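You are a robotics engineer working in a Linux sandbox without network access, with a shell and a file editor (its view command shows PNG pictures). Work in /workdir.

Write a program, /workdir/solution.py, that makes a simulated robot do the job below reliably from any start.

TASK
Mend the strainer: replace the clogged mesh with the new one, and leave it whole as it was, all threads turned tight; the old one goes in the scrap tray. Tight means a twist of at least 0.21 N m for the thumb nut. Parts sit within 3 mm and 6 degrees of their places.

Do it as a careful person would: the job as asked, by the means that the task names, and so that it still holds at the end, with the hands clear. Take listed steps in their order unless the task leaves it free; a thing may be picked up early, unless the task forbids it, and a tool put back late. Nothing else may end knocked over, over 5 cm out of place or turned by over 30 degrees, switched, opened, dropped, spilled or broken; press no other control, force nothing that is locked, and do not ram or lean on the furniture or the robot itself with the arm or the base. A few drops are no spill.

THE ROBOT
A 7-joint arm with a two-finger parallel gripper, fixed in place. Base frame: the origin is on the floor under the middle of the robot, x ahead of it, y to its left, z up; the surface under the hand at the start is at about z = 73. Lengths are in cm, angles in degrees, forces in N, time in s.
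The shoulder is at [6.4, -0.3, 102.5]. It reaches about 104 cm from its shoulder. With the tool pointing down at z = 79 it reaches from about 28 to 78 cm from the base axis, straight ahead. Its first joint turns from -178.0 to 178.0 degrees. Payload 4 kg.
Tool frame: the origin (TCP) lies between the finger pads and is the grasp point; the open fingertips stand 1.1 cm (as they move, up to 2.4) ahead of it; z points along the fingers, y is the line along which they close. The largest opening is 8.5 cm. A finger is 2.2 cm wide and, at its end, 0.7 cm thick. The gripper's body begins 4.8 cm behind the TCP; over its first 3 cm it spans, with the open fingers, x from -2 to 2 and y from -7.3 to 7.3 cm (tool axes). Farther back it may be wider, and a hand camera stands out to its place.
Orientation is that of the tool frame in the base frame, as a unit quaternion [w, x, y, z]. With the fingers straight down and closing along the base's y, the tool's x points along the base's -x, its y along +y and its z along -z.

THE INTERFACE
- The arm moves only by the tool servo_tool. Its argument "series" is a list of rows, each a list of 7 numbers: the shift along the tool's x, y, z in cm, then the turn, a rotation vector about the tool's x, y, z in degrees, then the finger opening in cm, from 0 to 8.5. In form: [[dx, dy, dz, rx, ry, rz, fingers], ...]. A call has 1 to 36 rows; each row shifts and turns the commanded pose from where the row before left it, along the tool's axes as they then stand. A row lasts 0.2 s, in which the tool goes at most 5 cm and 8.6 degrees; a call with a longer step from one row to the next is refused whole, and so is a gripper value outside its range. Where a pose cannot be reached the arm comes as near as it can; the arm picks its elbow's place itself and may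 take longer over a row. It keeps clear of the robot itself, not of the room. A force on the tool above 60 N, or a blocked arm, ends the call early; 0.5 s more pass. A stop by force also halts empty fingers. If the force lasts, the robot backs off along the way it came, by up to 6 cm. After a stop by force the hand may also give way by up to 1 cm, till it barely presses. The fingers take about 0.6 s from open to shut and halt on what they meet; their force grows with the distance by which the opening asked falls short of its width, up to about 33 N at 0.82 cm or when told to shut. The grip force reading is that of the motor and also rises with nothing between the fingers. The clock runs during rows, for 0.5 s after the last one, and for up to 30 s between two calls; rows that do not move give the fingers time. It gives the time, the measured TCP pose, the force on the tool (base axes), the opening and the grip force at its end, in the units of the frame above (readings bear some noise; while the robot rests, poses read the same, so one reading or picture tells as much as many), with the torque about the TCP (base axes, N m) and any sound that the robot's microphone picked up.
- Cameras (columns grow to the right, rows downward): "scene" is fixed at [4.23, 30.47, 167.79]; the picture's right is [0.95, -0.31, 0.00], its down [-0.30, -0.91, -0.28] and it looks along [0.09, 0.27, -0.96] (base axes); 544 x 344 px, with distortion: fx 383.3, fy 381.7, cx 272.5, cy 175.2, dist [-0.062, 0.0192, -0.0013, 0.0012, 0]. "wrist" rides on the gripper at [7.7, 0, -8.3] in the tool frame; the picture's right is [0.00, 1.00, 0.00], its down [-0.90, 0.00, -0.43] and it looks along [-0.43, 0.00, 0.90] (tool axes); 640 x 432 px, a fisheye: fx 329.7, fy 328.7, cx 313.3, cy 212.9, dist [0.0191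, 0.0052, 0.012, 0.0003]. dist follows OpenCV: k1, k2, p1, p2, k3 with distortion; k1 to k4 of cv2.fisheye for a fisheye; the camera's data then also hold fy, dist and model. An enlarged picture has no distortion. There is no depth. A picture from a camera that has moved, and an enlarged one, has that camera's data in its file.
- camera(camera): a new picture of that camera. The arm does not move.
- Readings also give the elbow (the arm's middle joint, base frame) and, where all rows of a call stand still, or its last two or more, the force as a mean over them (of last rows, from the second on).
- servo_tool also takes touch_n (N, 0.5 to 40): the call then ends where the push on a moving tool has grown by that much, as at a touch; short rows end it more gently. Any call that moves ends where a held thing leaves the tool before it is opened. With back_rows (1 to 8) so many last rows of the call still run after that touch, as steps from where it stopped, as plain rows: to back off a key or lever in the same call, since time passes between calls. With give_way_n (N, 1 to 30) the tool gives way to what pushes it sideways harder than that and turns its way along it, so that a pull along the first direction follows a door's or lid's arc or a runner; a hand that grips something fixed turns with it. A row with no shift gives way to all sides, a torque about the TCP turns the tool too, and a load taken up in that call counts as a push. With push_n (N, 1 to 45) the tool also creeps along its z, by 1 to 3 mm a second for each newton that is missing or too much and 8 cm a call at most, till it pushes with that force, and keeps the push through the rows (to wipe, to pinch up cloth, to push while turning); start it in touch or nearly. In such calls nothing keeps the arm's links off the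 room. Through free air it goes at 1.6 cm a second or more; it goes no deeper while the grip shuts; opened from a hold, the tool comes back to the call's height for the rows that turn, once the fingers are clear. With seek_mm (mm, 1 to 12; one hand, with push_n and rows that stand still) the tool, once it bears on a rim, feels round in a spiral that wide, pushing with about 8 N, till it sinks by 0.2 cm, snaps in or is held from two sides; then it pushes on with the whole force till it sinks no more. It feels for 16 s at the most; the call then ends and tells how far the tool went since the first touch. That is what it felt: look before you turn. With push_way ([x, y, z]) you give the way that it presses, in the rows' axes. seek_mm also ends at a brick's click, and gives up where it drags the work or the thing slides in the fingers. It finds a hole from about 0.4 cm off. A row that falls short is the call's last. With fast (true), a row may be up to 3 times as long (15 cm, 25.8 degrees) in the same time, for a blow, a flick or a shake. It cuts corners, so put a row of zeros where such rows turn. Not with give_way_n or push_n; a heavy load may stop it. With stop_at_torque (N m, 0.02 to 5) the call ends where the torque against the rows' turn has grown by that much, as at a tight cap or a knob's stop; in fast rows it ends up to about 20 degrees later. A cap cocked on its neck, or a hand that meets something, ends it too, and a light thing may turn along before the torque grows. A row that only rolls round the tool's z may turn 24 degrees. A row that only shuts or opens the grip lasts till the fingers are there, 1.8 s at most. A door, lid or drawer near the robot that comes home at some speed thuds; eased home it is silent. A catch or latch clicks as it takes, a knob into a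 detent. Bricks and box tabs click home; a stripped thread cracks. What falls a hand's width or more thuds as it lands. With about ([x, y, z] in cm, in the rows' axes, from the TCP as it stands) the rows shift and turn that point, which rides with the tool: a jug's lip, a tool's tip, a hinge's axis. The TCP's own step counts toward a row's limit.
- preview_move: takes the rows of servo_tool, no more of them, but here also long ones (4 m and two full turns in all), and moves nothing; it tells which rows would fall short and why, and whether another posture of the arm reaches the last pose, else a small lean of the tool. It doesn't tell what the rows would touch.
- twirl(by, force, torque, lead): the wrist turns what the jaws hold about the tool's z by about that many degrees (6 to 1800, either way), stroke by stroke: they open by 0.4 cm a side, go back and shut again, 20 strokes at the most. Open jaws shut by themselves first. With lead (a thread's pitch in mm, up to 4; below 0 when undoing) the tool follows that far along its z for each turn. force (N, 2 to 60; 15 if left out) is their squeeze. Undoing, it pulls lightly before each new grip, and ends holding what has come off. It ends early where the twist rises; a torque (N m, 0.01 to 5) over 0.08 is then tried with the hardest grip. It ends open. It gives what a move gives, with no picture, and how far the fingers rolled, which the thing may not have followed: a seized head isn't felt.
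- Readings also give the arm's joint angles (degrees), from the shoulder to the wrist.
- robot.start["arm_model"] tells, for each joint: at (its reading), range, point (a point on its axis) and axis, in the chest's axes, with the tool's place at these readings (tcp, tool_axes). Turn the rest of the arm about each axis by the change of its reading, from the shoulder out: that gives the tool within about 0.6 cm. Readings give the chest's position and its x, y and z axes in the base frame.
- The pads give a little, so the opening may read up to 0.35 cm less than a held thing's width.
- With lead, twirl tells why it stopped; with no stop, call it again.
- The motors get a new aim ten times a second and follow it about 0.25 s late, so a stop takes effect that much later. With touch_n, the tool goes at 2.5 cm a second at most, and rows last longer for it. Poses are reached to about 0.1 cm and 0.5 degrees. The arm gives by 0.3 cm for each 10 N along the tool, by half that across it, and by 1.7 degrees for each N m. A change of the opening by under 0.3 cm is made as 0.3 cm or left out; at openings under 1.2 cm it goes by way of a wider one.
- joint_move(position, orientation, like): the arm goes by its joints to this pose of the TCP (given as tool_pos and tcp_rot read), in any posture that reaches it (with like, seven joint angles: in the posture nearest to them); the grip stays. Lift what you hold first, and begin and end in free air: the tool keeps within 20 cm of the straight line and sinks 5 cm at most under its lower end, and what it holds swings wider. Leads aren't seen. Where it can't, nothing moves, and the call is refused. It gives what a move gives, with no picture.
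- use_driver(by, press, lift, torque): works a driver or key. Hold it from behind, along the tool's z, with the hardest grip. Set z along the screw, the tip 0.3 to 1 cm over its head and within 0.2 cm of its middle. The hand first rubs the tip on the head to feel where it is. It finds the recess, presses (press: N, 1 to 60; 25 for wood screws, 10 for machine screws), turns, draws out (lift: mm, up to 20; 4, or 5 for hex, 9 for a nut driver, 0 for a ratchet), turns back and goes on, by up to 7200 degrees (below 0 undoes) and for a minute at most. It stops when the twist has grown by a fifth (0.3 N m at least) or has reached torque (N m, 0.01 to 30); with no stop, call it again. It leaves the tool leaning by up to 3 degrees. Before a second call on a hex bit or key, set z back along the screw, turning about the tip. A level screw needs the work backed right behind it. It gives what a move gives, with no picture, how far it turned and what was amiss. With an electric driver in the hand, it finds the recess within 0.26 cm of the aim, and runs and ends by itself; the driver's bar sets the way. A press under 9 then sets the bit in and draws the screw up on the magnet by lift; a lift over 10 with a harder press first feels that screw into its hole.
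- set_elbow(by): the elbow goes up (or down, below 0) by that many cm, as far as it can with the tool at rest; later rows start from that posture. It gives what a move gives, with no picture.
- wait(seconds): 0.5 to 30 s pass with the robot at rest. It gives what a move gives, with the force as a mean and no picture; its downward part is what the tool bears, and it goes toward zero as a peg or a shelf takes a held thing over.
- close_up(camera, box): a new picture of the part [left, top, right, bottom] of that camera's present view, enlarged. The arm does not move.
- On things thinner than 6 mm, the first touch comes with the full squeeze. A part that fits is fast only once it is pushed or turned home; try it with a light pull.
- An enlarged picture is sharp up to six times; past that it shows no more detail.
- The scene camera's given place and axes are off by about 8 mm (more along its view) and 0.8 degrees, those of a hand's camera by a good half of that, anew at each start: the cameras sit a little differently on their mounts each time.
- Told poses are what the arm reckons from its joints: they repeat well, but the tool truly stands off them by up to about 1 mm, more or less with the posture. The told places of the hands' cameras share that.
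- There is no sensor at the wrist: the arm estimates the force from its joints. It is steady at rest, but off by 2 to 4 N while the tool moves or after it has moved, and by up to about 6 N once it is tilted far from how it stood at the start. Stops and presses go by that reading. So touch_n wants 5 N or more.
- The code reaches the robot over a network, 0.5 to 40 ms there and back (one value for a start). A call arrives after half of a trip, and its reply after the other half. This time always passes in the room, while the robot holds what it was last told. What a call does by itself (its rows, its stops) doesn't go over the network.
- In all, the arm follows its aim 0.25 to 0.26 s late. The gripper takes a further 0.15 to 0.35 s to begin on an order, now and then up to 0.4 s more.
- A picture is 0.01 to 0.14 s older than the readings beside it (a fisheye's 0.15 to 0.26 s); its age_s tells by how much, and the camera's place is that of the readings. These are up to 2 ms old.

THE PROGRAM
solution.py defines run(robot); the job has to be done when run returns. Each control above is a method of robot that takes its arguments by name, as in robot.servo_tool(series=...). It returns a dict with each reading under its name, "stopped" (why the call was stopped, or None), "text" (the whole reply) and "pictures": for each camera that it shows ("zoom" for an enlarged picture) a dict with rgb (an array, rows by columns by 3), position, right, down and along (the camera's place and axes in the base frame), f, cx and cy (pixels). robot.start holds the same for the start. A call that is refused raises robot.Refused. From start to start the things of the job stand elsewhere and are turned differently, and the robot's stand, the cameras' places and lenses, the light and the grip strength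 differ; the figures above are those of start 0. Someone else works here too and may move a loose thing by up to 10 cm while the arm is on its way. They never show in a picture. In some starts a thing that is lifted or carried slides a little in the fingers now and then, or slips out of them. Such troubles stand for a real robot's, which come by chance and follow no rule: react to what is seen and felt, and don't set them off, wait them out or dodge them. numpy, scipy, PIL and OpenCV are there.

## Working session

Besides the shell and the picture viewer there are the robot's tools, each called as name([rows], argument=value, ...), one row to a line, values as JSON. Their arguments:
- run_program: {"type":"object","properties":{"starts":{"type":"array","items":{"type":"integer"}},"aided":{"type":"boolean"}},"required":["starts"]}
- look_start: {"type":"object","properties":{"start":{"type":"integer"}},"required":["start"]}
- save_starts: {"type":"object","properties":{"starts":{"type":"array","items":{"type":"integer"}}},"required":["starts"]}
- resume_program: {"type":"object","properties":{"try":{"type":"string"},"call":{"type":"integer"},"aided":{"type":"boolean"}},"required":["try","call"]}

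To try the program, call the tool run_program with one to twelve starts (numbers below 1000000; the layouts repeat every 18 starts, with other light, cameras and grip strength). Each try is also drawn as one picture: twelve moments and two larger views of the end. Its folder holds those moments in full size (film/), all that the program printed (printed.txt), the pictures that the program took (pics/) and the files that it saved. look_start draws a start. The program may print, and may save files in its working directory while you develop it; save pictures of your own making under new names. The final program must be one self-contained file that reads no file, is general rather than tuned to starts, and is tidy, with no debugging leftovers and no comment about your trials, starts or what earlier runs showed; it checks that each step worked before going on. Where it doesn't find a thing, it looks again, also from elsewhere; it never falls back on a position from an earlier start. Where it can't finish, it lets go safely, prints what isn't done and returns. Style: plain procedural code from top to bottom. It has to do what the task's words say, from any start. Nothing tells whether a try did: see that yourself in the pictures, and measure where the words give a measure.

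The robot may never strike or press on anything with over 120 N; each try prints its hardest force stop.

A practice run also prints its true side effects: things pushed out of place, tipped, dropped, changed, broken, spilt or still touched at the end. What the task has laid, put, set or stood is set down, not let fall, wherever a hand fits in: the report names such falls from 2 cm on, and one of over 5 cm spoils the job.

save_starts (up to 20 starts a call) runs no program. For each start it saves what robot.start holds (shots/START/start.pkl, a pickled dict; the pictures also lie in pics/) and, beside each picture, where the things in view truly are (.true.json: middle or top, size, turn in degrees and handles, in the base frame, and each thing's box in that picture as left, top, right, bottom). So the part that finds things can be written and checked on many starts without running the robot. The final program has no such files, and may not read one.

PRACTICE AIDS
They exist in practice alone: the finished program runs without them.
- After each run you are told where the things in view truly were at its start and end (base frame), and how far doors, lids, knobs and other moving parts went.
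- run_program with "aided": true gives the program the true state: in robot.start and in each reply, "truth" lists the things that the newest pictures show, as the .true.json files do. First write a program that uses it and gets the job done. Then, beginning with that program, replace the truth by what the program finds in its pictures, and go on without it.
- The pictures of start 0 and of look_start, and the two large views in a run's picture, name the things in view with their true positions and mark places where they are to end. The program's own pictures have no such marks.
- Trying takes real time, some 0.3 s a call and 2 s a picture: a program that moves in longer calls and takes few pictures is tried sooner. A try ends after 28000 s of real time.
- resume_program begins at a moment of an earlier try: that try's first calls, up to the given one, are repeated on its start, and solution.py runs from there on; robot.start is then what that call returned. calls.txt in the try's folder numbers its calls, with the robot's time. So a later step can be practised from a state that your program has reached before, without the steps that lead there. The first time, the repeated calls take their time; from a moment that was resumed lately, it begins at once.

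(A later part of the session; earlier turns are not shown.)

run_program(starts=[64,65,66,67,68,69,70,71,72,73,74,75], aided=true)

```text
start 64: the program ran to its end; ended at 1281 s after 547 calls; force stops 0; side effects: none; picture: runs/024_start64/film.png
truly, at the start (base frame, cm): new mesh middle [74.1, -9.7, 76.1], turned -147.0 degrees; strainer cover middle [67.1, -7.0, 80.7], turned -90.0 degrees; thumb nut middle [67.1, -7.0, 86.1], turned -90.0 degrees; clogged mesh middle [67.1, -7.0, 79.9], turned -90.0 degrees; scrap top [58.0, 8.3, 73.4], turned -96.0 degrees; scrap tray middle [58.0, 8.3, 74.1], turned -96.0 degrees
truly, at the end (base frame, cm): new mesh middle [67.2, -7.0, 79.9], turned -91.0 degrees; strainer cover middle [67.1, -7.0, 80.7], turned -89.0 degrees; thumb nut middle [67.1, -7.0, 86.1], turned 50.0 degrees; clogged mesh middle [58.1, 9.0, 76.5], turned 130.0 degrees; scrap top [58.0, 8.6, 73.4], turned -98.0 degrees; scrap tray middle [58.0, 8.6, 74.1], turned -98.0 degrees; leaflet middle [91.6, 3.3, 86.3], turned -82.0 degrees; neck seal middle [62.6, 29.5, 73.6], turned -90.0 degrees
The strainer is mended.
calls 547 DROP; heard thud #120; the old mesh slipped out of the fingers #122; DROP; the old mesh slipped out of the fingers #181; DROP; the old mesh slipped out of the fingers #241; DROP; heard thud #388; the new mesh slipped out of the fingers #390; twist 0.51

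start 65: the program ran to its end; ended at 785 s after 341 calls; force stops 0; side effects: none; picture: runs/024_start65/film.png
truly, at the start (base frame, cm): new mesh middle [30.0, 49.9, 76.1], turned -180.0 degrees; strainer cover middle [55.9, 39.0, 80.7], turned -45.0 degrees; thumb nut middle [55.9, 39.0, 86.1], turned -45.0 degrees; clogged mesh middle [55.9, 39.0, 79.9], turned -45.0 degrees; scrap top [69.0, 20.9, 73.4], turned -52.0 degrees; neck seal middle [26.9, 61.6, 73.6], turned -45.0 degrees; valve ball middle [19.5, 64.8, 74.3], turned -45.0 degrees; ball rest middle [19.5, 64.8, 73.4], turned 135.0 degrees
truly, at the end (base frame, cm): new mesh middle [30.0, 49.9, 76.1], turned -180.0 degrees; mesh retainer middle [55.9, 39.0, 83.7], turned -45.0 degrees; strainer cover middle [56.0, 39.1, 82.4], turned -42.0 degrees; thumb nut middle [40.6, 35.0, 73.8], turned 8.0 degrees; clogged mesh middle [55.9, 39.0, 79.9], turned -45.0 degrees; scrap top [69.0, 20.9, 73.4], turned -52.0 degrees; leaflet middle [77.7, 53.0, 86.3], turned -57.0 degrees; scrap tray middle [69.0, 20.9, 74.1], turned -52.0 degrees; neck seal middle [26.9, 61.6, 73.6], turned -45.0 degrees
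Stopped: the cover is no longer where it was seen. Not done: take off the cover, take off the retainer, put the clogged mesh in the tray, fit the new mesh, refit the retainer, refit the cover, start the nut on its thread, tighten the nut.
calls 341 DROP; the nut slipped out of the fingers #63; the nut is no longer where it was seen #84; DROP; heard thud #128; the cover slipped out of the fingers #130; the cover is no longer where it was seen #147; the cover is no longer where it was seen #166; the cover is no longer where it was seen #224; the cover is no longer where it was seen #282; the cover is no longer where it was seen #340

start 66: the program ran to its end; ended at 839 s after 381 calls; force stops 0; side effects: none; picture: runs/024_start66/film.png
truly, at the start (base frame, cm): new mesh middle [64.2, 11.4, 76.1], turned -15.0 degrees; mesh retainer middle [67.1, -7.0, 83.7], turned -90.0 degrees; strainer cover middle [67.1, -7.0, 80.7], turned -90.0 degrees; thumb nut middle [67.1, -7.0, 86.1], turned -90.0 degrees; clogged mesh middle [67.1, -7.0, 79.9], turned -90.0 degrees; scrap top [69.6, -20.1, 73.4], turned -95.0 degrees; scrap tray middle [69.6, -20.1, 74.1], turned -95.0 degrees
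truly, at the end (base frame, cm): new mesh middle [64.2, 11.4, 76.1], turned -15.0 degrees; mesh retainer middle [67.1, -7.1, 83.7], turned -90.0 degrees; strainer cover middle [67.1, -7.1, 82.4], turned -83.0 degrees; thumb nut middle [51.6, -7.1, 73.8], turned -10.0 degrees; clogged mesh middle [67.1, -6.9, 79.9], turned -91.0 degrees; scrap top [69.6, -20.1, 73.4], turned -95.0 degrees; scrap tray middle [69.6, -20.1, 74.1], turned -95.0 degrees; leaflet middle [91.9, -17.4, 86.3], turned -88.0 degrees; neck seal middle [62.6, 29.5, 73.6], turned -90.0 degrees
Stopped: the cover is no longer where it was seen. Not done: take off the cover, take off the retainer, put the clogged mesh in the tray, fit the new mesh, refit the retainer, refit the cover, start the nut on its thread, tighten the nut.
calls 381 DROP; the cover slipped out of the fingers #81; DROP; heard thud #104; the cover slipped out of the fingers #106; the cover is no longer where it was seen #136; the cover is no longer where it was seen #195; the cover is no longer where it was seen #253; the cover is no longer where it was seen #321; the cover is no longer where it was seen #380

start 67: the program ran to its end; ended at 1261 s after 472 calls; force stops 0; side effects: none; picture: runs/024_start67/film.png
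truly, at the start (base frame, cm): new mesh middle [71.5, -7.0, 76.1], turned -18.0 degrees; strainer cover middle [62.1, -12.0, 80.7], turned -90.0 degrees; thumb nut middle [62.1, -12.0, 86.1], turned -90.0 degrees; scrap top [65.7, -25.2, 73.4], turned -65.0 degrees
truly, at the end (base frame, cm): new mesh middle [62.2, -12.0, 79.9], turned 99.0 degrees; strainer cover middle [62.2, -12.0, 80.7], turned 141.0 degrees; thumb nut middle [62.1, -12.0, 86.1], turned 74.0 degrees; clogged mesh middle [66.0, -25.2, 76.5], turned -115.0 degrees; scrap top [65.7, -25.2, 73.4], turned -65.0 degrees; scrap tray middle [65.7, -25.2, 74.1], turned -65.0 degrees; leaflet middle [88.7, -13.1, 86.3], turned -97.0 degrees; neck seal middle [57.6, 24.5, 73.6], turned -90.0 degrees
The strainer is mended.
calls 472 DROP; the cover slipped out of the fingers #82; DROP; the cover slipped out of the fingers #108; DROP; heard thud #220; the new mesh slipped out of the fingers #222; DROP; heard thud #246; the new mesh slipped out of the fingers #248; twist 0.46

start 68: the program ran to its end; ended at 1104 s after 384 calls; force stops 0; side effects: none; picture: runs/024_start68/film.png
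truly, at the start (base frame, cm): new mesh middle [16.6, -45.1, 76.1], turned -84.0 degrees; strainer cover middle [28.4, -59.5, 80.7], turned -135.0 degrees; thumb nut middle [28.4, -59.5, 86.1], turned -135.0 degrees; clogged mesh middle [28.4, -59.5, 79.9], turned -135.0 degrees; scrap top [19.1, -76.6, 73.4], turned -146.0 degrees
truly, at the end (base frame, cm): new mesh middle [28.4, -59.5, 79.9], turned -77.0 degrees; strainer cover middle [28.3, -59.5, 80.7], turned -163.0 degrees; thumb nut middle [28.4, -59.5, 86.1], turned 60.0 degrees; clogged mesh middle [19.1, -76.7, 76.5], turned -155.0 degrees; scrap top [19.1, -76.7, 73.4], turned -146.0 degrees; scrap tray middle [19.1, -76.7, 74.1], turned -146.0 degrees; leaflet middle [45.0, -81.6, 86.3], turned -129.0 degrees; neck seal middle [51.0, -30.5, 73.6], turned -135.0 degrees
The strainer is mended.
calls 384 DROP; the cover slipped out of the fingers #81; DROP; the cover slipped out of the fingers #105; DROP; the cover slipped out of the fingers #155; DROP; heard thud #218; the old mesh slipped out of the fingers #220; twist 0.46

start 69: the program did not end by itself; ended at 399 s after 110 calls; force stops 0; side effects: none; picture: runs/024_start69/film.png
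truly, at the start (base frame, cm): new mesh middle [46.7, 7.2, 76.1], turned -46.0 degrees; strainer cover middle [62.1, -7.0, 80.7], turned -90.0 degrees; thumb nut middle [62.1, -7.0, 86.1], turned -90.0 degrees; clogged mesh middle [62.1, -7.0, 79.9], turned -90.0 degrees; scrap top [56.8, -24.0, 73.4], turned -60.0 degrees; neck seal middle [57.6, 29.5, 73.6], turned -90.0 degrees; valve ball middle [54.6, 37.0, 74.3], turned -90.0 degrees; ball rest middle [54.6, 37.0, 73.4], turned 90.0 degrees; screw collar middle [64.1, 35.5, 74.8], turned 90.0 degrees
truly, at the end (base frame, cm): new mesh middle [46.7, 7.2, 76.1], turned -46.0 degrees; mesh retainer middle [62.1, -7.0, 83.7], turned -90.0 degrees; strainer cover middle [50.4, -11.3, 77.7], turned -95.0 degrees; thumb nut middle [62.1, 8.6, 73.8], turned -48.0 degrees; clogged mesh middle [62.1, -7.0, 79.9], turned -90.0 degrees; scrap top [56.8, -24.0, 73.4], turned -60.0 degrees; scrap tray middle [56.8, -24.0, 74.1], turned -60.0 degrees

start 70: the program ran to its end; ended at 1090 s after 389 calls; force stops 1, the hardest at 60 N; side effects: none; picture: runs/024_start70/film.png
truly, at the start (base frame, cm): new mesh middle [64.3, 4.2, 76.1], turned 120.0 degrees; strainer cover middle [57.1, -7.0, 80.7], turned -90.0 degrees; thumb nut middle [57.1, -7.0, 86.1], turned -90.0 degrees; clogged mesh middle [57.1, -7.0, 79.9], turned -90.0 degrees; scrap top [60.0, -21.2, 73.4], turned -114.0 degrees
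truly, at the end (base frame, cm): new mesh middle [57.1, -7.0, 79.9], turned 47.0 degrees; strainer cover middle [57.1, -6.9, 80.7], turned -107.0 degrees; thumb nut middle [57.1, -7.0, 86.1], turned 177.0 degrees; clogged mesh middle [60.0, -21.2, 76.5], turned -99.0 degrees; scrap top [60.1, -21.2, 73.4], turned -114.0 degrees; scrap tray middle [60.1, -21.2, 74.1], turned -114.0 degrees; leaflet middle [83.2, -15.3, 86.3], turned -84.0 degrees; neck seal middle [52.6, 29.5, 73.6], turned -90.0 degrees
The strainer is mended.
calls 389 DROP; the retainer slipped out of the fingers #111; DROP; the old mesh slipped out of the fingers #157; the cover is no longer where it was seen #258; DROP; heard thud #273; the cover slipped out of the fingers #275; twist 0.48

start 71: the program ran to its end; ended at 1507 s after 673 calls; force stops 0; side effects: none; picture: runs/024_start71/film.png
truly, at the start (base frame, cm): new mesh middle [34.0, 56.4, 76.1], turned 27.0 degrees; strainer cover middle [52.4, 42.5, 80.7], turned -45.0 degrees; thumb nut middle [52.4, 42.5, 86.1], turned -45.0 degrees; clogged mesh middle [52.4, 42.5, 79.9], turned -45.0 degrees; scrap top [56.5, 27.3, 73.4], turned -59.0 degrees
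truly, at the end (base frame, cm): 
The strainer is mended.
calls 673 DROP; heard thud, thud #140; the new mesh slipped out of the fingers #142; DROP; the new mesh slipped out of the fingers #261; DROP; the new mesh slipped out of the fingers #355; DROP; the new mesh slipped out of the fingers #465; twist 0.57

start 72: the program ran to its end; ended at 474 s after 141 calls; force stops 0; side effects: none; picture: runs/024_start72/film.png
truly, at the start (base frame, cm): new mesh middle [0.6, 54.4, 76.1], turned -81.0 degrees; mesh retainer middle [7.0, 62.1, 83.7], turned 0.0 degrees; strainer cover middle [7.0, 62.1, 80.7], turned 0.0 degrees; thumb nut middle [7.0, 62.1, 86.1], turned 0.0 degrees; clogged mesh middle [7.0, 62.1, 79.9], turned 0.0 degrees; scrap top [25.0, 58.4, 73.4], turned 28.0 degrees
truly, at the end (base frame, cm): new mesh middle [0.9, 54.4, 76.1], turned -67.0 degrees; mesh retainer middle [7.0, 62.1, 83.7], turned 0.0 degrees; strainer cover middle [-19.0, 46.1, 77.7], turned 3.0 degrees; thumb nut middle [12.5, 47.7, 73.8], turned 88.0 degrees; clogged mesh middle [7.0, 62.1, 79.9], turned 0.0 degrees; scrap top [25.0, 58.4, 73.4], turned 28.0 degrees
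Stopped: the arm did not get where it should. Not done: take off the cover, take off the retainer, put the clogged mesh in the tray, fit the new mesh, refit the retainer, refit the cover, start the nut on its thread, tighten the nut.
calls 140 DROP; heard thud #80; the cover slipped out of the fingers #82; DROP; the cover slipped out of the fingers #107; the arm did not get where it should #136; the arm did not get where it should #137; the arm did not get where it should #138; the arm did not get where it should #139; the arm did not get where it should #140

start 73: the program ran to its end; ended at 1472 s after 653 calls; force stops 0; side effects: none; picture: runs/024_start73/film.png
truly, at the start (base frame, cm): new mesh middle [52.6, 59.8, 76.1], turned 152.0 degrees; mesh retainer middle [52.4, 42.5, 83.7], turned -45.0 degrees; strainer cover middle [52.4, 42.5, 80.7], turned -45.0 degrees; thumb nut middle [52.4, 42.5, 86.1], turned -45.0 degrees; clogged mesh middle [52.4, 42.5, 79.9], turned -45.0 degrees; scrap top [54.8, 26.2, 73.4], turned -58.0 degrees
truly, at the end (base frame, cm): new mesh middle [52.4, 42.5, 79.9], turned 12.0 degrees; strainer cover middle [52.4, 42.5, 80.7], turned -51.0 degrees; thumb nut middle [52.4, 42.5, 86.1], turned -91.0 degrees; clogged mesh middle [55.1, 26.0, 76.5], turned 104.0 degrees; scrap top [54.8, 26.1, 73.4], turned -58.0 degrees; scrap tray middle [54.8, 26.1, 74.1], turned -58.0 degrees; leaflet middle [67.1, 67.4, 86.3], turned -43.0 degrees; neck seal middle [23.4, 65.1, 73.6], turned -45.0 degrees
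The strainer is mended.
calls 653 DROP; heard thud #77; the cover slipped out of the fingers #79; DROP; the old mesh slipped out of the fingers #144; DROP; the old mesh slipped out of the fingers #210; DROP; the new mesh slipped out of the fingers #384; twist 0.51

start 74: the program ran to its end; ended at 1442 s after 862 calls; force stops 0; side effects: none; picture: runs/024_start74/film.png
truly, at the start (base frame, cm): new mesh middle [45.3, -3.4, 76.1], turned -23.0 degrees; strainer cover middle [57.1, -12.0, 80.7], turned -90.0 degrees; thumb nut middle [57.1, -12.0, 86.1], turned -90.0 degrees; clogged mesh middle [57.1, -12.0, 79.9], turned -90.0 degrees; scrap top [53.2, -26.4, 73.4], turned -70.0 degrees; scrap tray middle [53.2, -26.4, 74.1], turned -70.0 degrees
truly, at the end (base frame, cm): 
Stopped: the new mesh is no longer where it was seen. Not done: fit the new mesh, refit the retainer, refit the cover, start the nut on its thread, tighten the nut.
calls 862 the new mesh is no longer where it was seen #135; DROP; the new mesh slipped out of the fingers #151; DROP; the new mesh slipped out of the fingers #285; the new mesh is no longer where it was seen #405; the arm did not get where it should #498; the arm did not get where it should #587; the new mesh is no longer where it was seen #673; the new mesh is no longer where it was seen #769; the arm did not get where it should #771; the arm did not get where it should #772; the new mesh is no longer where it was seen #861

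start 75: the program ran to its end; ended at 861 s after 269 calls; force stops 0; side effects: none; picture: runs/024_start75/film.png
truly, at the start (base frame, cm): new mesh middle [44.2, -2.0, 76.1], turned -126.0 degrees; strainer cover middle [62.1, -12.0, 80.7], turned -90.0 degrees; thumb nut middle [62.1, -12.0, 86.1], turned -90.0 degrees; clogged mesh middle [62.1, -12.0, 79.9], turned -90.0 degrees; scrap top [56.4, -32.0, 73.4], turned -119.0 degrees
truly, at the end (base frame, cm): new mesh middle [62.2, -12.0, 79.9], turned -17.0 degrees; strainer cover middle [62.1, -12.0, 80.7], turned -95.0 degrees; thumb nut middle [62.1, -12.0, 86.1], turned 72.0 degrees; clogged mesh middle [56.5, -32.1, 76.5], turned -65.0 degrees; scrap top [56.4, -32.0, 73.4], turned -119.0 degrees; leaflet middle [85.8, -11.2, 86.3], turned -79.0 degrees; scrap tray middle [56.4, -32.0, 74.1], turned -119.0 degrees; neck seal middle [57.6, 24.5, 73.6], turned -90.0 degrees
The strainer is mended.
calls 269 DROP; heard thud #140; the new mesh slipped out of the fingers #142; twist 0.43
```

```bash
cd /workdir; wc -l dev/main.py; sed -n 1,420p dev/main.py
```

```text
1297 dev/main.py
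"""Replaces the strainer's clogged mesh. Lengths are in cm, angles in degrees.

The strainer is a stack on a stud: mesh, retainer, cover, thumb nut. A part's place is the middle
of its top. The hand's pose is a position, a yaw about the vertical and a lean about the line
along which the fingers close; its roll is the yaw counted from the direction of the arm.
"""
from collections import namedtuple
from types import SimpleNamespace

import cv2
import numpy as np
from scipy.optimize import least_squares
from scipy.spatial.transform import Rotation

# rims: depths of the wall's edges under the top; underside, where it differs from the top: depth of
# the wall's end, radius of the foot and of its bore; seat: the top over the table when assembled;
# squeeze: the opening asked for; colour: ranges of redness and blueness, counted from the table's.
Part = namedtuple("Part", "radius bore height rims underside seat squeeze colour")
PARTS = {
    "nut": Part(1.57, 0.42, 1.6, (1.12,), (1.12, 0.98, 0.5), 13.95, 0.0, (-0.4, 0.4, -3.0, 0.45)),
    "cover": Part(2.8, 0.47, 9.35, (0.95,), (9.35, 2.8, 2.4), 12.35, 0.0, (-3.0, 0.0, 0.35, 3.0)),
    "retainer": Part(1.9, 0.54, 1.4, (1.4,), None, 11.4, 0.0, (0.18, 3.0, -0.3, 0.6)),
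    "old mesh": Part(1.8, 1.22, 6.2, (0.7, 6.2), None, 10.0, 3.2, (-0.03, 0.4, -3.0, 0.15)),
    "new mesh": Part(1.8, 1.22, 6.2, (0.7, 6.2), None, 10.0, 3.2, (-0.3, 0.03, 0.1, 0.5)),
}
TABLE_GUESS = 73.0
STUD_TOP = 13.25
BASE_RADIUS, BASE_HEIGHT = 6.5, 3.0
TRAY_SIZE, TRAY_FLOOR = np.array([11.0, 14.0]), 0.4
PITCH = 0.125
NUT_GRIP = 1.05
TIGHT, TORQUE_ERROR = 0.21, 0.1

UPPER_ARM, FOREARM, WRIST_LENGTH, ARM_REACH = 42.1, 31.4, 30.95, 72.3
ROLLS = np.arange(-150, 151, 15.0)
LEAST_LEAN, MOST_LEAN = -20.0, 70.0
FINGERTIPS = 2.2
HOVER, HEADROOM = 4.0, 1.5
CELL = 0.5
UP = np.array([0.0, 0.0, 1.0])


class Setback(Exception):
    """A step did not work."""


class Blocked(Setback):
    """The hand could not get at a part."""


def unit(v):
    return v / (np.linalg.norm(v, axis=-1, keepdims=True) + 1e-9)


def grid(*ranges):
    return np.stack(np.meshgrid(*ranges, indexing="ij"), -1).reshape(-1, len(ranges))


def square(span, step):
    steps = np.arange(-span, span + step / 2, step)
    return grid(steps, steps, [0.0])


def circle(radius, count=16):
    angle = np.linspace(0, 2 * np.pi, count, endpoint=False)
    return radius * np.stack([np.cos(angle), np.sin(angle), 0 * angle], -1)


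def at_height(point, z):
    return np.array([point[0], point[1], z])


def apart(a, b):
    """Horizontal distance."""
    return np.linalg.norm((a - b)[..., :2], axis=-1)


def standoff(name, axes):
    """How high a part's middle lies over what it rests on."""
    part, upness = PARTS[name], np.clip(np.abs(axes[..., 2:]), 0, 1)
    return upness * part.height / 2 + np.sqrt(1 - upness**2) * part.radius


def foot_of(name, top, axis):
    """The point under a part's middle, on what it rests on."""
    return top - axis * PARTS[name].height / 2 - standoff(name, axis) * UP


def resting_poses(name, feet, axes):
    """Tops and axes of a part that rests on each of the points, with each of the axes."""
    tops = feet[:, None] - foot_of(name, 0, axes)
    return tops.reshape(-1, 3), np.tile(axes, (len(feet), 1))


def tilted_axes(tilt, count):
    return circle(np.sin(np.radians(tilt)), count) + np.cos(np.radians(tilt)) * UP


# ---------------------------------------------------------------------------- pictures

def corrected(picture, error):
    """The picture with its camera's data corrected by a shift, a turn and a percentage of scale."""
    axes = np.array([picture["right"], picture["down"], picture["along"]], float).T
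    view = dict(picture)
    view["eye"] = picture["position"] + axes @ error[:3]
    view["axes"] = axes @ Rotation.from_rotvec(error[3:6], degrees=True).as_matrix()
    view["focal"] = np.array([picture["f"], picture.get("fy", picture["f"])]) * (1 + error[6] / 100)
    return view


def project(view, points):
    """Pixels of points given in the base frame."""
    x, y, z = np.moveaxis((points - view["eye"]) @ view["axes"], -1, 0)
    if view.get("model") == "fisheye":
        r = np.hypot(x, y) + 1e-9
        angle = np.arctan2(r, z)
        gain = angle * np.polyval([*view["dist"][::-1], 1.0], angle**2) / r
        a, b = x * gain, y * gain
    else:
        a, b = x / np.maximum(z, 1e-3), y / np.maximum(z, 1e-3)
        if view.get("model") == "radial":
            k1, k2, p1, p2, k3 = view["dist"]
            r2 = np.minimum(a * a + b * b, 1.5)
            gain = 1 + r2 * (k1 + r2 * (k2 + r2 * k3))
            a, b = (a * gain + 2 * p1 * a * b + p2 * (r2 + 2 * a * a),
                    b * gain + 2 * p2 * a * b + p1 * (r2 + 2 * b * b))
    return np.stack([a, b], -1) * view["focal"] + [view["cx"], view["cy"]]


def pixels_per_cm(view, point):
    return view["f"] / np.linalg.norm(point - view["eye"], axis=-1)


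def sample(image, pixels):
    """The image's values at pixels, zero outside it."""
    flat = pixels.reshape(-1, 2).astype(np.float32)
    sheet = np.pad(flat, ((0, -len(flat) % 1024), (0, 0))).reshape(-1, 1024, 2)
    values = cv2.remap(image, sheet, None, cv2.INTER_LINEAR).reshape(-1, *image.shape[2:])
    return values[:len(flat)].reshape(*pixels.shape[:-1], *image.shape[2:])


def tints(view):
    """Redness, blueness and brightness of each pixel, on a log scale."""
    smooth = cv2.GaussianBlur(view["rgb"].astype(np.float32), (0, 0), 1.0)
    red, green, blue = np.moveaxis(np.log(smooth + 6), -1, 0)
    return np.dstack([red - green, blue - green, green])


def table_tint(view):
    """Redness and blueness of the wood that fills most of a picture."""
    values = tints(view).reshape(-1, 3)
    warm = values[(values[:, 0] > -0.02) & (values[:, 1] < -0.12) & (values[:, 2] > 3.5)]
    values = warm if len(warm) > 1000 else values
    tint = np.median(values, 0)
    for _ in range(3):
        nearest = np.argsort(np.abs(values - tint) @ [2, 1, 0])[:len(values) // 2]
        tint = np.median(values[nearest], 0)
    return tint * [1, 1, 0]


def tints_at(view, points):
    return np.moveaxis(sample(tints(view), project(view, points)) - view["table tint"], -1, 0)


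def surfaces(view, points):
    """Which points look like the bare table, and which like the yellow tray."""
    red, blue, bright = tints_at(view, points)
    bare = (np.abs(red) < 0.07) & (blue > -0.15) & (blue < 0.15) & (bright > 3.2)
    yellow = (red > -0.06) & (red < 0.3) & (blue < -0.22) & (bright > 2.5)
    return bare, yellow


def sight_lines(tops, axes, eye):
    """For each pose, how far the eye is over the top and off the axis, and two ways across it."""
    above = ((eye - tops) * axes).sum(-1, keepdims=True)
    near = eye - tops - above * axes
    away = np.linalg.norm(near, axis=-1, keepdims=True) + 1e-6
    return above, away, unit(near)[:, None], unit(np.cross(axes, near))[:, None]


def ring_shares(view, name, middles, axes, radius):
    """For each of some rings, the share of it that has a part's colour."""
    ring = circle(radius, 12)
    _, _, near, side = sight_lines(middles, axes, view["eye"])
    red, blue, bright = tints_at(view, middles[:, None] + ring[:, :1] * near + ring[:, 1:2] * side)
    low_red, high_red, low_blue, high_blue = PARTS[name].colour
    fits = (red > low_red) & (red < high_red) & (blue > low_blue) & (blue < high_blue)
    return (fits & (bright > 1)).mean(1)


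def colour_shares(view, name, tops, axes):
    """For each pose, the share of the part's top, or of its upturned foot, that has its colour."""
    part, upturned = PARTS[name], axes[:, 2] < -0.7
    shares = ring_shares(view, name, tops - 0.4 * (1 - axes[:, 2:]) * axes, axes,
                         (part.radius + max(part.bore, 0.6 * part.radius)) / 2)
    if part.underside and upturned.any():
        feet = ring_shares(view, name, (tops - part.height * axes)[upturned], axes[upturned],
                           np.mean(part.underside[1:]))
        shares[upturned] = np.maximum(shares[upturned], feet)
    return shares


def outline(name, tops, axes, eye, count):
    """Points, tangents and visibility of a part's edges, for each of its poses."""
    part = PARTS[name]
    above, away, near, side = sight_lines(tops, axes, eye)
    fallen = axes[:, 2:] < 0.8
    tops, axes = tops[:, None], axes[:, None]
    rings = [(radius, 0, 180, above > 0.3 * away, radius == part.radius)
             for radius in (part.radius, part.bore)]
    rings += [(part.radius, depth, 65, False, True) for depth in part.rims]
    if part.underside and fallen.any():
        wall, foot, bore = part.underside
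        below = -above - part.height > 0.3 * away
        rings += [(part.radius, wall, 180, below, False), (bore, part.height, 180, below, False),
                  (foot, part.height, 65, False, fallen)]
    points, tangents, seen = [], [], []
    for radius, depth, span, face_seen, on_wall in rings:
        n = count // (4 if span < 180 or radius < 0.6 else 2 if radius < part.radius else 1)
        angle = np.radians(span * ((np.arange(n) + 0.5) / n * 2 - 1))
        cos, sin = np.cos(angle)[:, None], np.sin(angle)[:, None]
        points.append(tops - depth * axes + radius * (cos * near + sin * side))
        tangents.append(cos * side - sin * near)
        seen.append(face_seen | (on_wall & (away * cos.T > 1.3 * radius)))
    depth = np.linspace(0.15, 0.85, int(count * part.rims[-1] / 24))[:, None] * part.rims[-1]
    cos = np.minimum(part.radius / away, 1)[:, None]
    for sign in (-1, 1):
        flank = part.radius * (cos * near + sign * np.sqrt(1 - cos**2) * side)
        points.append(tops - depth * axes + flank)
        tangents.append(axes + 0 * depth)
        seen.append(np.repeat(away > 1.3 * part.radius, len(depth), 1))
    return np.concatenate(points, 1), np.concatenate(tangents, 1), np.concatenate(seen, 1)


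def image_normals(view, points, tangents):
    pixels = project(view, points)
    along = unit(project(view, points + 0.05 * tangents) - pixels)
    return pixels, along[..., ::-1] * [1, -1]


def log_image(view, blur):
    return cv2.GaussianBlur(np.log(view["rgb"].astype(np.float32) + 25), (0, 0), blur)


def edge_scores(view, name, tops, axes, step):
    """How well each pose of a part, a step apart, explains the picture's edges: about 0 to 1."""
    blur = max(0.9, 0.5 * step * pixels_per_cm(view, tops.mean(0)))
    image = log_image(view, blur)
    gx, gy = cv2.Sobel(image, -1, 1, 0) * blur / 3.2, cv2.Sobel(image, -1, 0, 1) * blur / 3.2
    total = (gx * gx + gy * gy).sum(2) + 0.12**2
    field = np.dstack([(gx * gx - gy * gy).sum(2) / total, 2 * (gx * gy).sum(2) / total])
    scores = []
    for first in range(0, len(tops), 4000):
        batch = slice(first, first + 4000)
        points, tangents, seen = outline(name, tops[batch], axes[batch], view["eye"], 32)
        pixels, normals = image_normals(view, points, tangents)
        edge, nx, ny = sample(field, pixels), normals[..., 0], normals[..., 1]
        match = edge[..., 0] * (nx * nx - ny * ny) + edge[..., 1] * 2 * nx * ny
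        scores.append((match * seen).sum(1) / np.maximum(seen.sum(1), 1))
    return np.concatenate(scores)


def likely_poses(view, name, tops, axes, step, centre):
    """A few of the given poses that look most like the part; those near a centre count more."""
    shares = colour_shares(view, name, tops, axes)
    tops, axes, shares = tops[shares > 0.5], axes[shares > 0.5], shares[shares > 0.5]
    poses = []
    if len(tops):
        scores = edge_scores(view, name, tops, axes, step) * shares
        scores *= 1 - 0.01 * apart(tops, centre)
        feet = foot_of(name, tops, axes)
        while len(poses) < 5 and scores.max() > 0.1:
            best = scores.argmax()
            poses.append((tops[best], axes[best]))
            scores[apart(feet, feet[best]) < 2.5] = 0
    return poses


def likely_places(view, name, centre, span):
    """The likeliest places of an upright part within a span of a point, and at its height."""
    tops = centre + square(span, 0.25)
    return [top for top, _ in likely_poses(view, name, tops, 0 * tops + UP, 0.25, centre)]


def trace_edges(view, name, top, axis, width):
    """Outline points of a posed part, and the nearest clear edge across each within a width."""
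    points, tangents, seen = outline(name, top[None], axis[None], view["eye"], 120)
    points, tangents = points[seen], tangents[seen]
    pixels, normals = image_normals(view, points, tangents)
    offsets = np.linspace(-1, 1, 41)
    across = normals[:, None]
    line = pixels[:, None] + offsets[:, None] * width * pixels_per_cm(view, top) * across
    image = log_image(view, 1.3)
    contrast = np.linalg.norm(sample(image, line + 2 * across) - sample(image, line - 2 * across),
                              axis=-1)
    peaks = (contrast[:, 1:-1] >= np.maximum(contrast[:, :-2], contrast[:, 2:]))
    weights = (np.sqrt(contrast) * np.exp(-0.5 * offsets**2))[:, 1:-1] * peaks
    rows, best = np.arange(len(points)), weights.argmax(1) + 1
    size = np.array(view["rgb"].shape[1::-1])
    found = peaks.any(1) & (contrast[rows, best] > 0.04)
    found &= ((line > 3) & (line < size - 4)).all((1, 2))
    return points[found], line[rows, best][found], normals[found], len(points)


def edge_misses(view, points, pixels, normals):
    """Distances in cm between projected points and their edges."""
    return ((project(view, points) - pixels) * normals).sum(-1) / pixels_per_cm(view, points)


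def softened(misses):
    return np.sign(misses) * np.sqrt(np.log1p((misses / 0.03)**2))


def fit_part(view, name, tops, axes, step, frame, freedom):
    """The best of the given poses, refined by up to so many cm and degrees in the frame's axes.

    Returns the top, the axis and the share of the outline that lies on edges."""
    best = edge_scores(view, name, tops, axes, step).argmax()

    def posed(change):
        turn = Rotation.from_rotvec(frame @ (change * freedom)[3:], degrees=True)
        return tops[best] + frame @ (change * freedom)[:3], turn

    def misses(change):
        top, turn = posed(change)
        return edge_misses(view, top + turn.apply(local), pixels, normals)

    change = np.zeros(6)
    for width in (0.25, 0.15, 0.1):
        top, turn = posed(change)
        points, pixels, normals, total = trace_edges(view, name, top, turn.apply(axes[best]), width)
        if len(points) < 10:
            return tops[best], axes[best], 0.0
        local = turn.inv().apply(points - top)
        change = least_squares(lambda d: np.r_[softened(misses(d)), 3 * d], change, max_nfev=25).x
    top, turn = posed(change)
    axis = turn.apply(axes[best])
    return top, axis, (np.abs(misses(change)) < 0.04).sum() / total


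def fit_upright(view, name, top, span, rise):
    """An upright part within a span of its expected top and a rise of its expected height."""
    steps = np.arange(-span, span + 0.01, 0.12)
    tops = top + grid(steps, steps, np.linspace(-rise, rise, 1 + 2 * int(rise / 0.4)))
    top, _, support = fit_part(view, name, tops, 0 * tops + UP, 0.12, np.eye(3),
                               np.array([1, 1, min(rise, 1), 0.01, 0.01, 0]))
    return top, support * (colour_shares(view, name, top[None], UP[None])[0] > 0.4)


def fit_resting(view, name, foot, axes):
    """A part that rests near a point, with about one of the given axes."""
    tops, axes = resting_poses(name, foot + square(1.5, 0.3), axes)
    best = edge_scores(view, name, tops, axes, 0.3).argmax()
    foot, sight = foot_of(name, tops[best], axes[best]), unit(tops[best] - view["eye"])
    feet = np.concatenate([foot + depth * sight + square(0.36, 0.12) for depth in (-1, 0, 1)])
    turns = Rotation.from_rotvec(np.outer([-6, -3, 0, 3, 6], UP), degrees=True)
    top, axis, support = fit_part(view, name, *resting_poses(name, feet, turns.apply(axes[best])),
                                  0.12, np.eye(3), np.array([1, 1, 1, 4, 4, 8]))
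    support = (support + edge_scores(view, name, top[None], axis[None], 0.06)[0]) / 2
    return top, axis, support * (colour_shares(view, name, top[None], axis[None])[0] > 0.4)


def fit_any_way(view, name, foot):
    """A part near a point, whether it stands, lies, leans or is upside down."""
    def plausibility(fit):
        # Leaning is rare, and an underside shows its edges less clearly than a top.
        _, (_, _, upness), support = fit
        return support - 0.08 * (0.15 < abs(upness) < 0.99) + 0.06 * (upness < -0.9)

    leaning = np.concatenate([tilted_axes(tilt, 18) for tilt in (15, 30, 45, 60, 75)])
    fits = [fit_resting(view, name, foot, axes) for axes in (UP[None], tilted_axes(90, 36), leaning)]
    if PARTS[name].underside:
        fits += [fit_resting(view, name, foot, axes)
                 for axes in (-UP[None], -fits[1][1][None], -leaning)]
    return max(fits, key=plausibility)


def solve_camera(sightings, top):
    """The hand camera's errors and the cover's top at a given height, from the cover's edges."""
    def misses(d):
        centre = top + [d[7], d[8], 0]
        return np.concatenate([edge_misses(corrected(picture, d[:7]), centre + rim, pixels, normals)
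                               for picture, rim, pixels, normals in sightings])

    priors = np.array([4, 4, 3, 5, 5, 5, 2, 0, 0])
    d = least_squares(lambda d: np.r_[misses(d) / 0.1, priors * d], np.zeros(9)).x
    d = least_squares(lambda d: np.r_[softened(misses(d)), priors * d], d).x
    return d[:7], top + [d[7], d[8], 0], np.mean(np.abs(misses(d)) < 0.04)


# ---------------------------------------------------------------------------- the arm

def orientation(yaw, lean):
    return Rotation.from_euler("ZY", [yaw, 180 + lean], degrees=True).as_matrix()


def yaw_at(job, point, roll):
    x, y, _ = point - job.shoulder
    return np.degrees(np.arctan2(y, x)) + 180 + roll


def outward(job, point):
    return unit(at_height(point - job.shoulder, 0))


def overreach(job, position, rotation):
    """By how much a pose lies beyond the arm's easy reach, or bends the wrist too far."""
    wrist = position - WRIST_LENGTH * rotation[:, 2] - job.shoulder
    span = np.linalg.norm(wrist)
    cos = np.clip((FOREARM**2 + span**2 - UPPER_ARM**2) / (2 * FOREARM * span), -1, 1)
    forearm = cos * wrist / span + np.sqrt(1 - cos**2) * unit(wrist * wrist[2] / span**2 - UP)
    bend = np.degrees(np.arccos(np.clip(forearm @ rotation[:, 2], -1, 1)))
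    return max(span - ARM_REACH, 26 - span, (bend - 110) / 4, 0)


def note(job, reading):
    """Takes in a reading, and tells why its call was stopped."""
    w, x, y, z = reading["tcp_rot"]
    job.reading = reading
    job.position = np.array(reading["tool_pos"], float)
```

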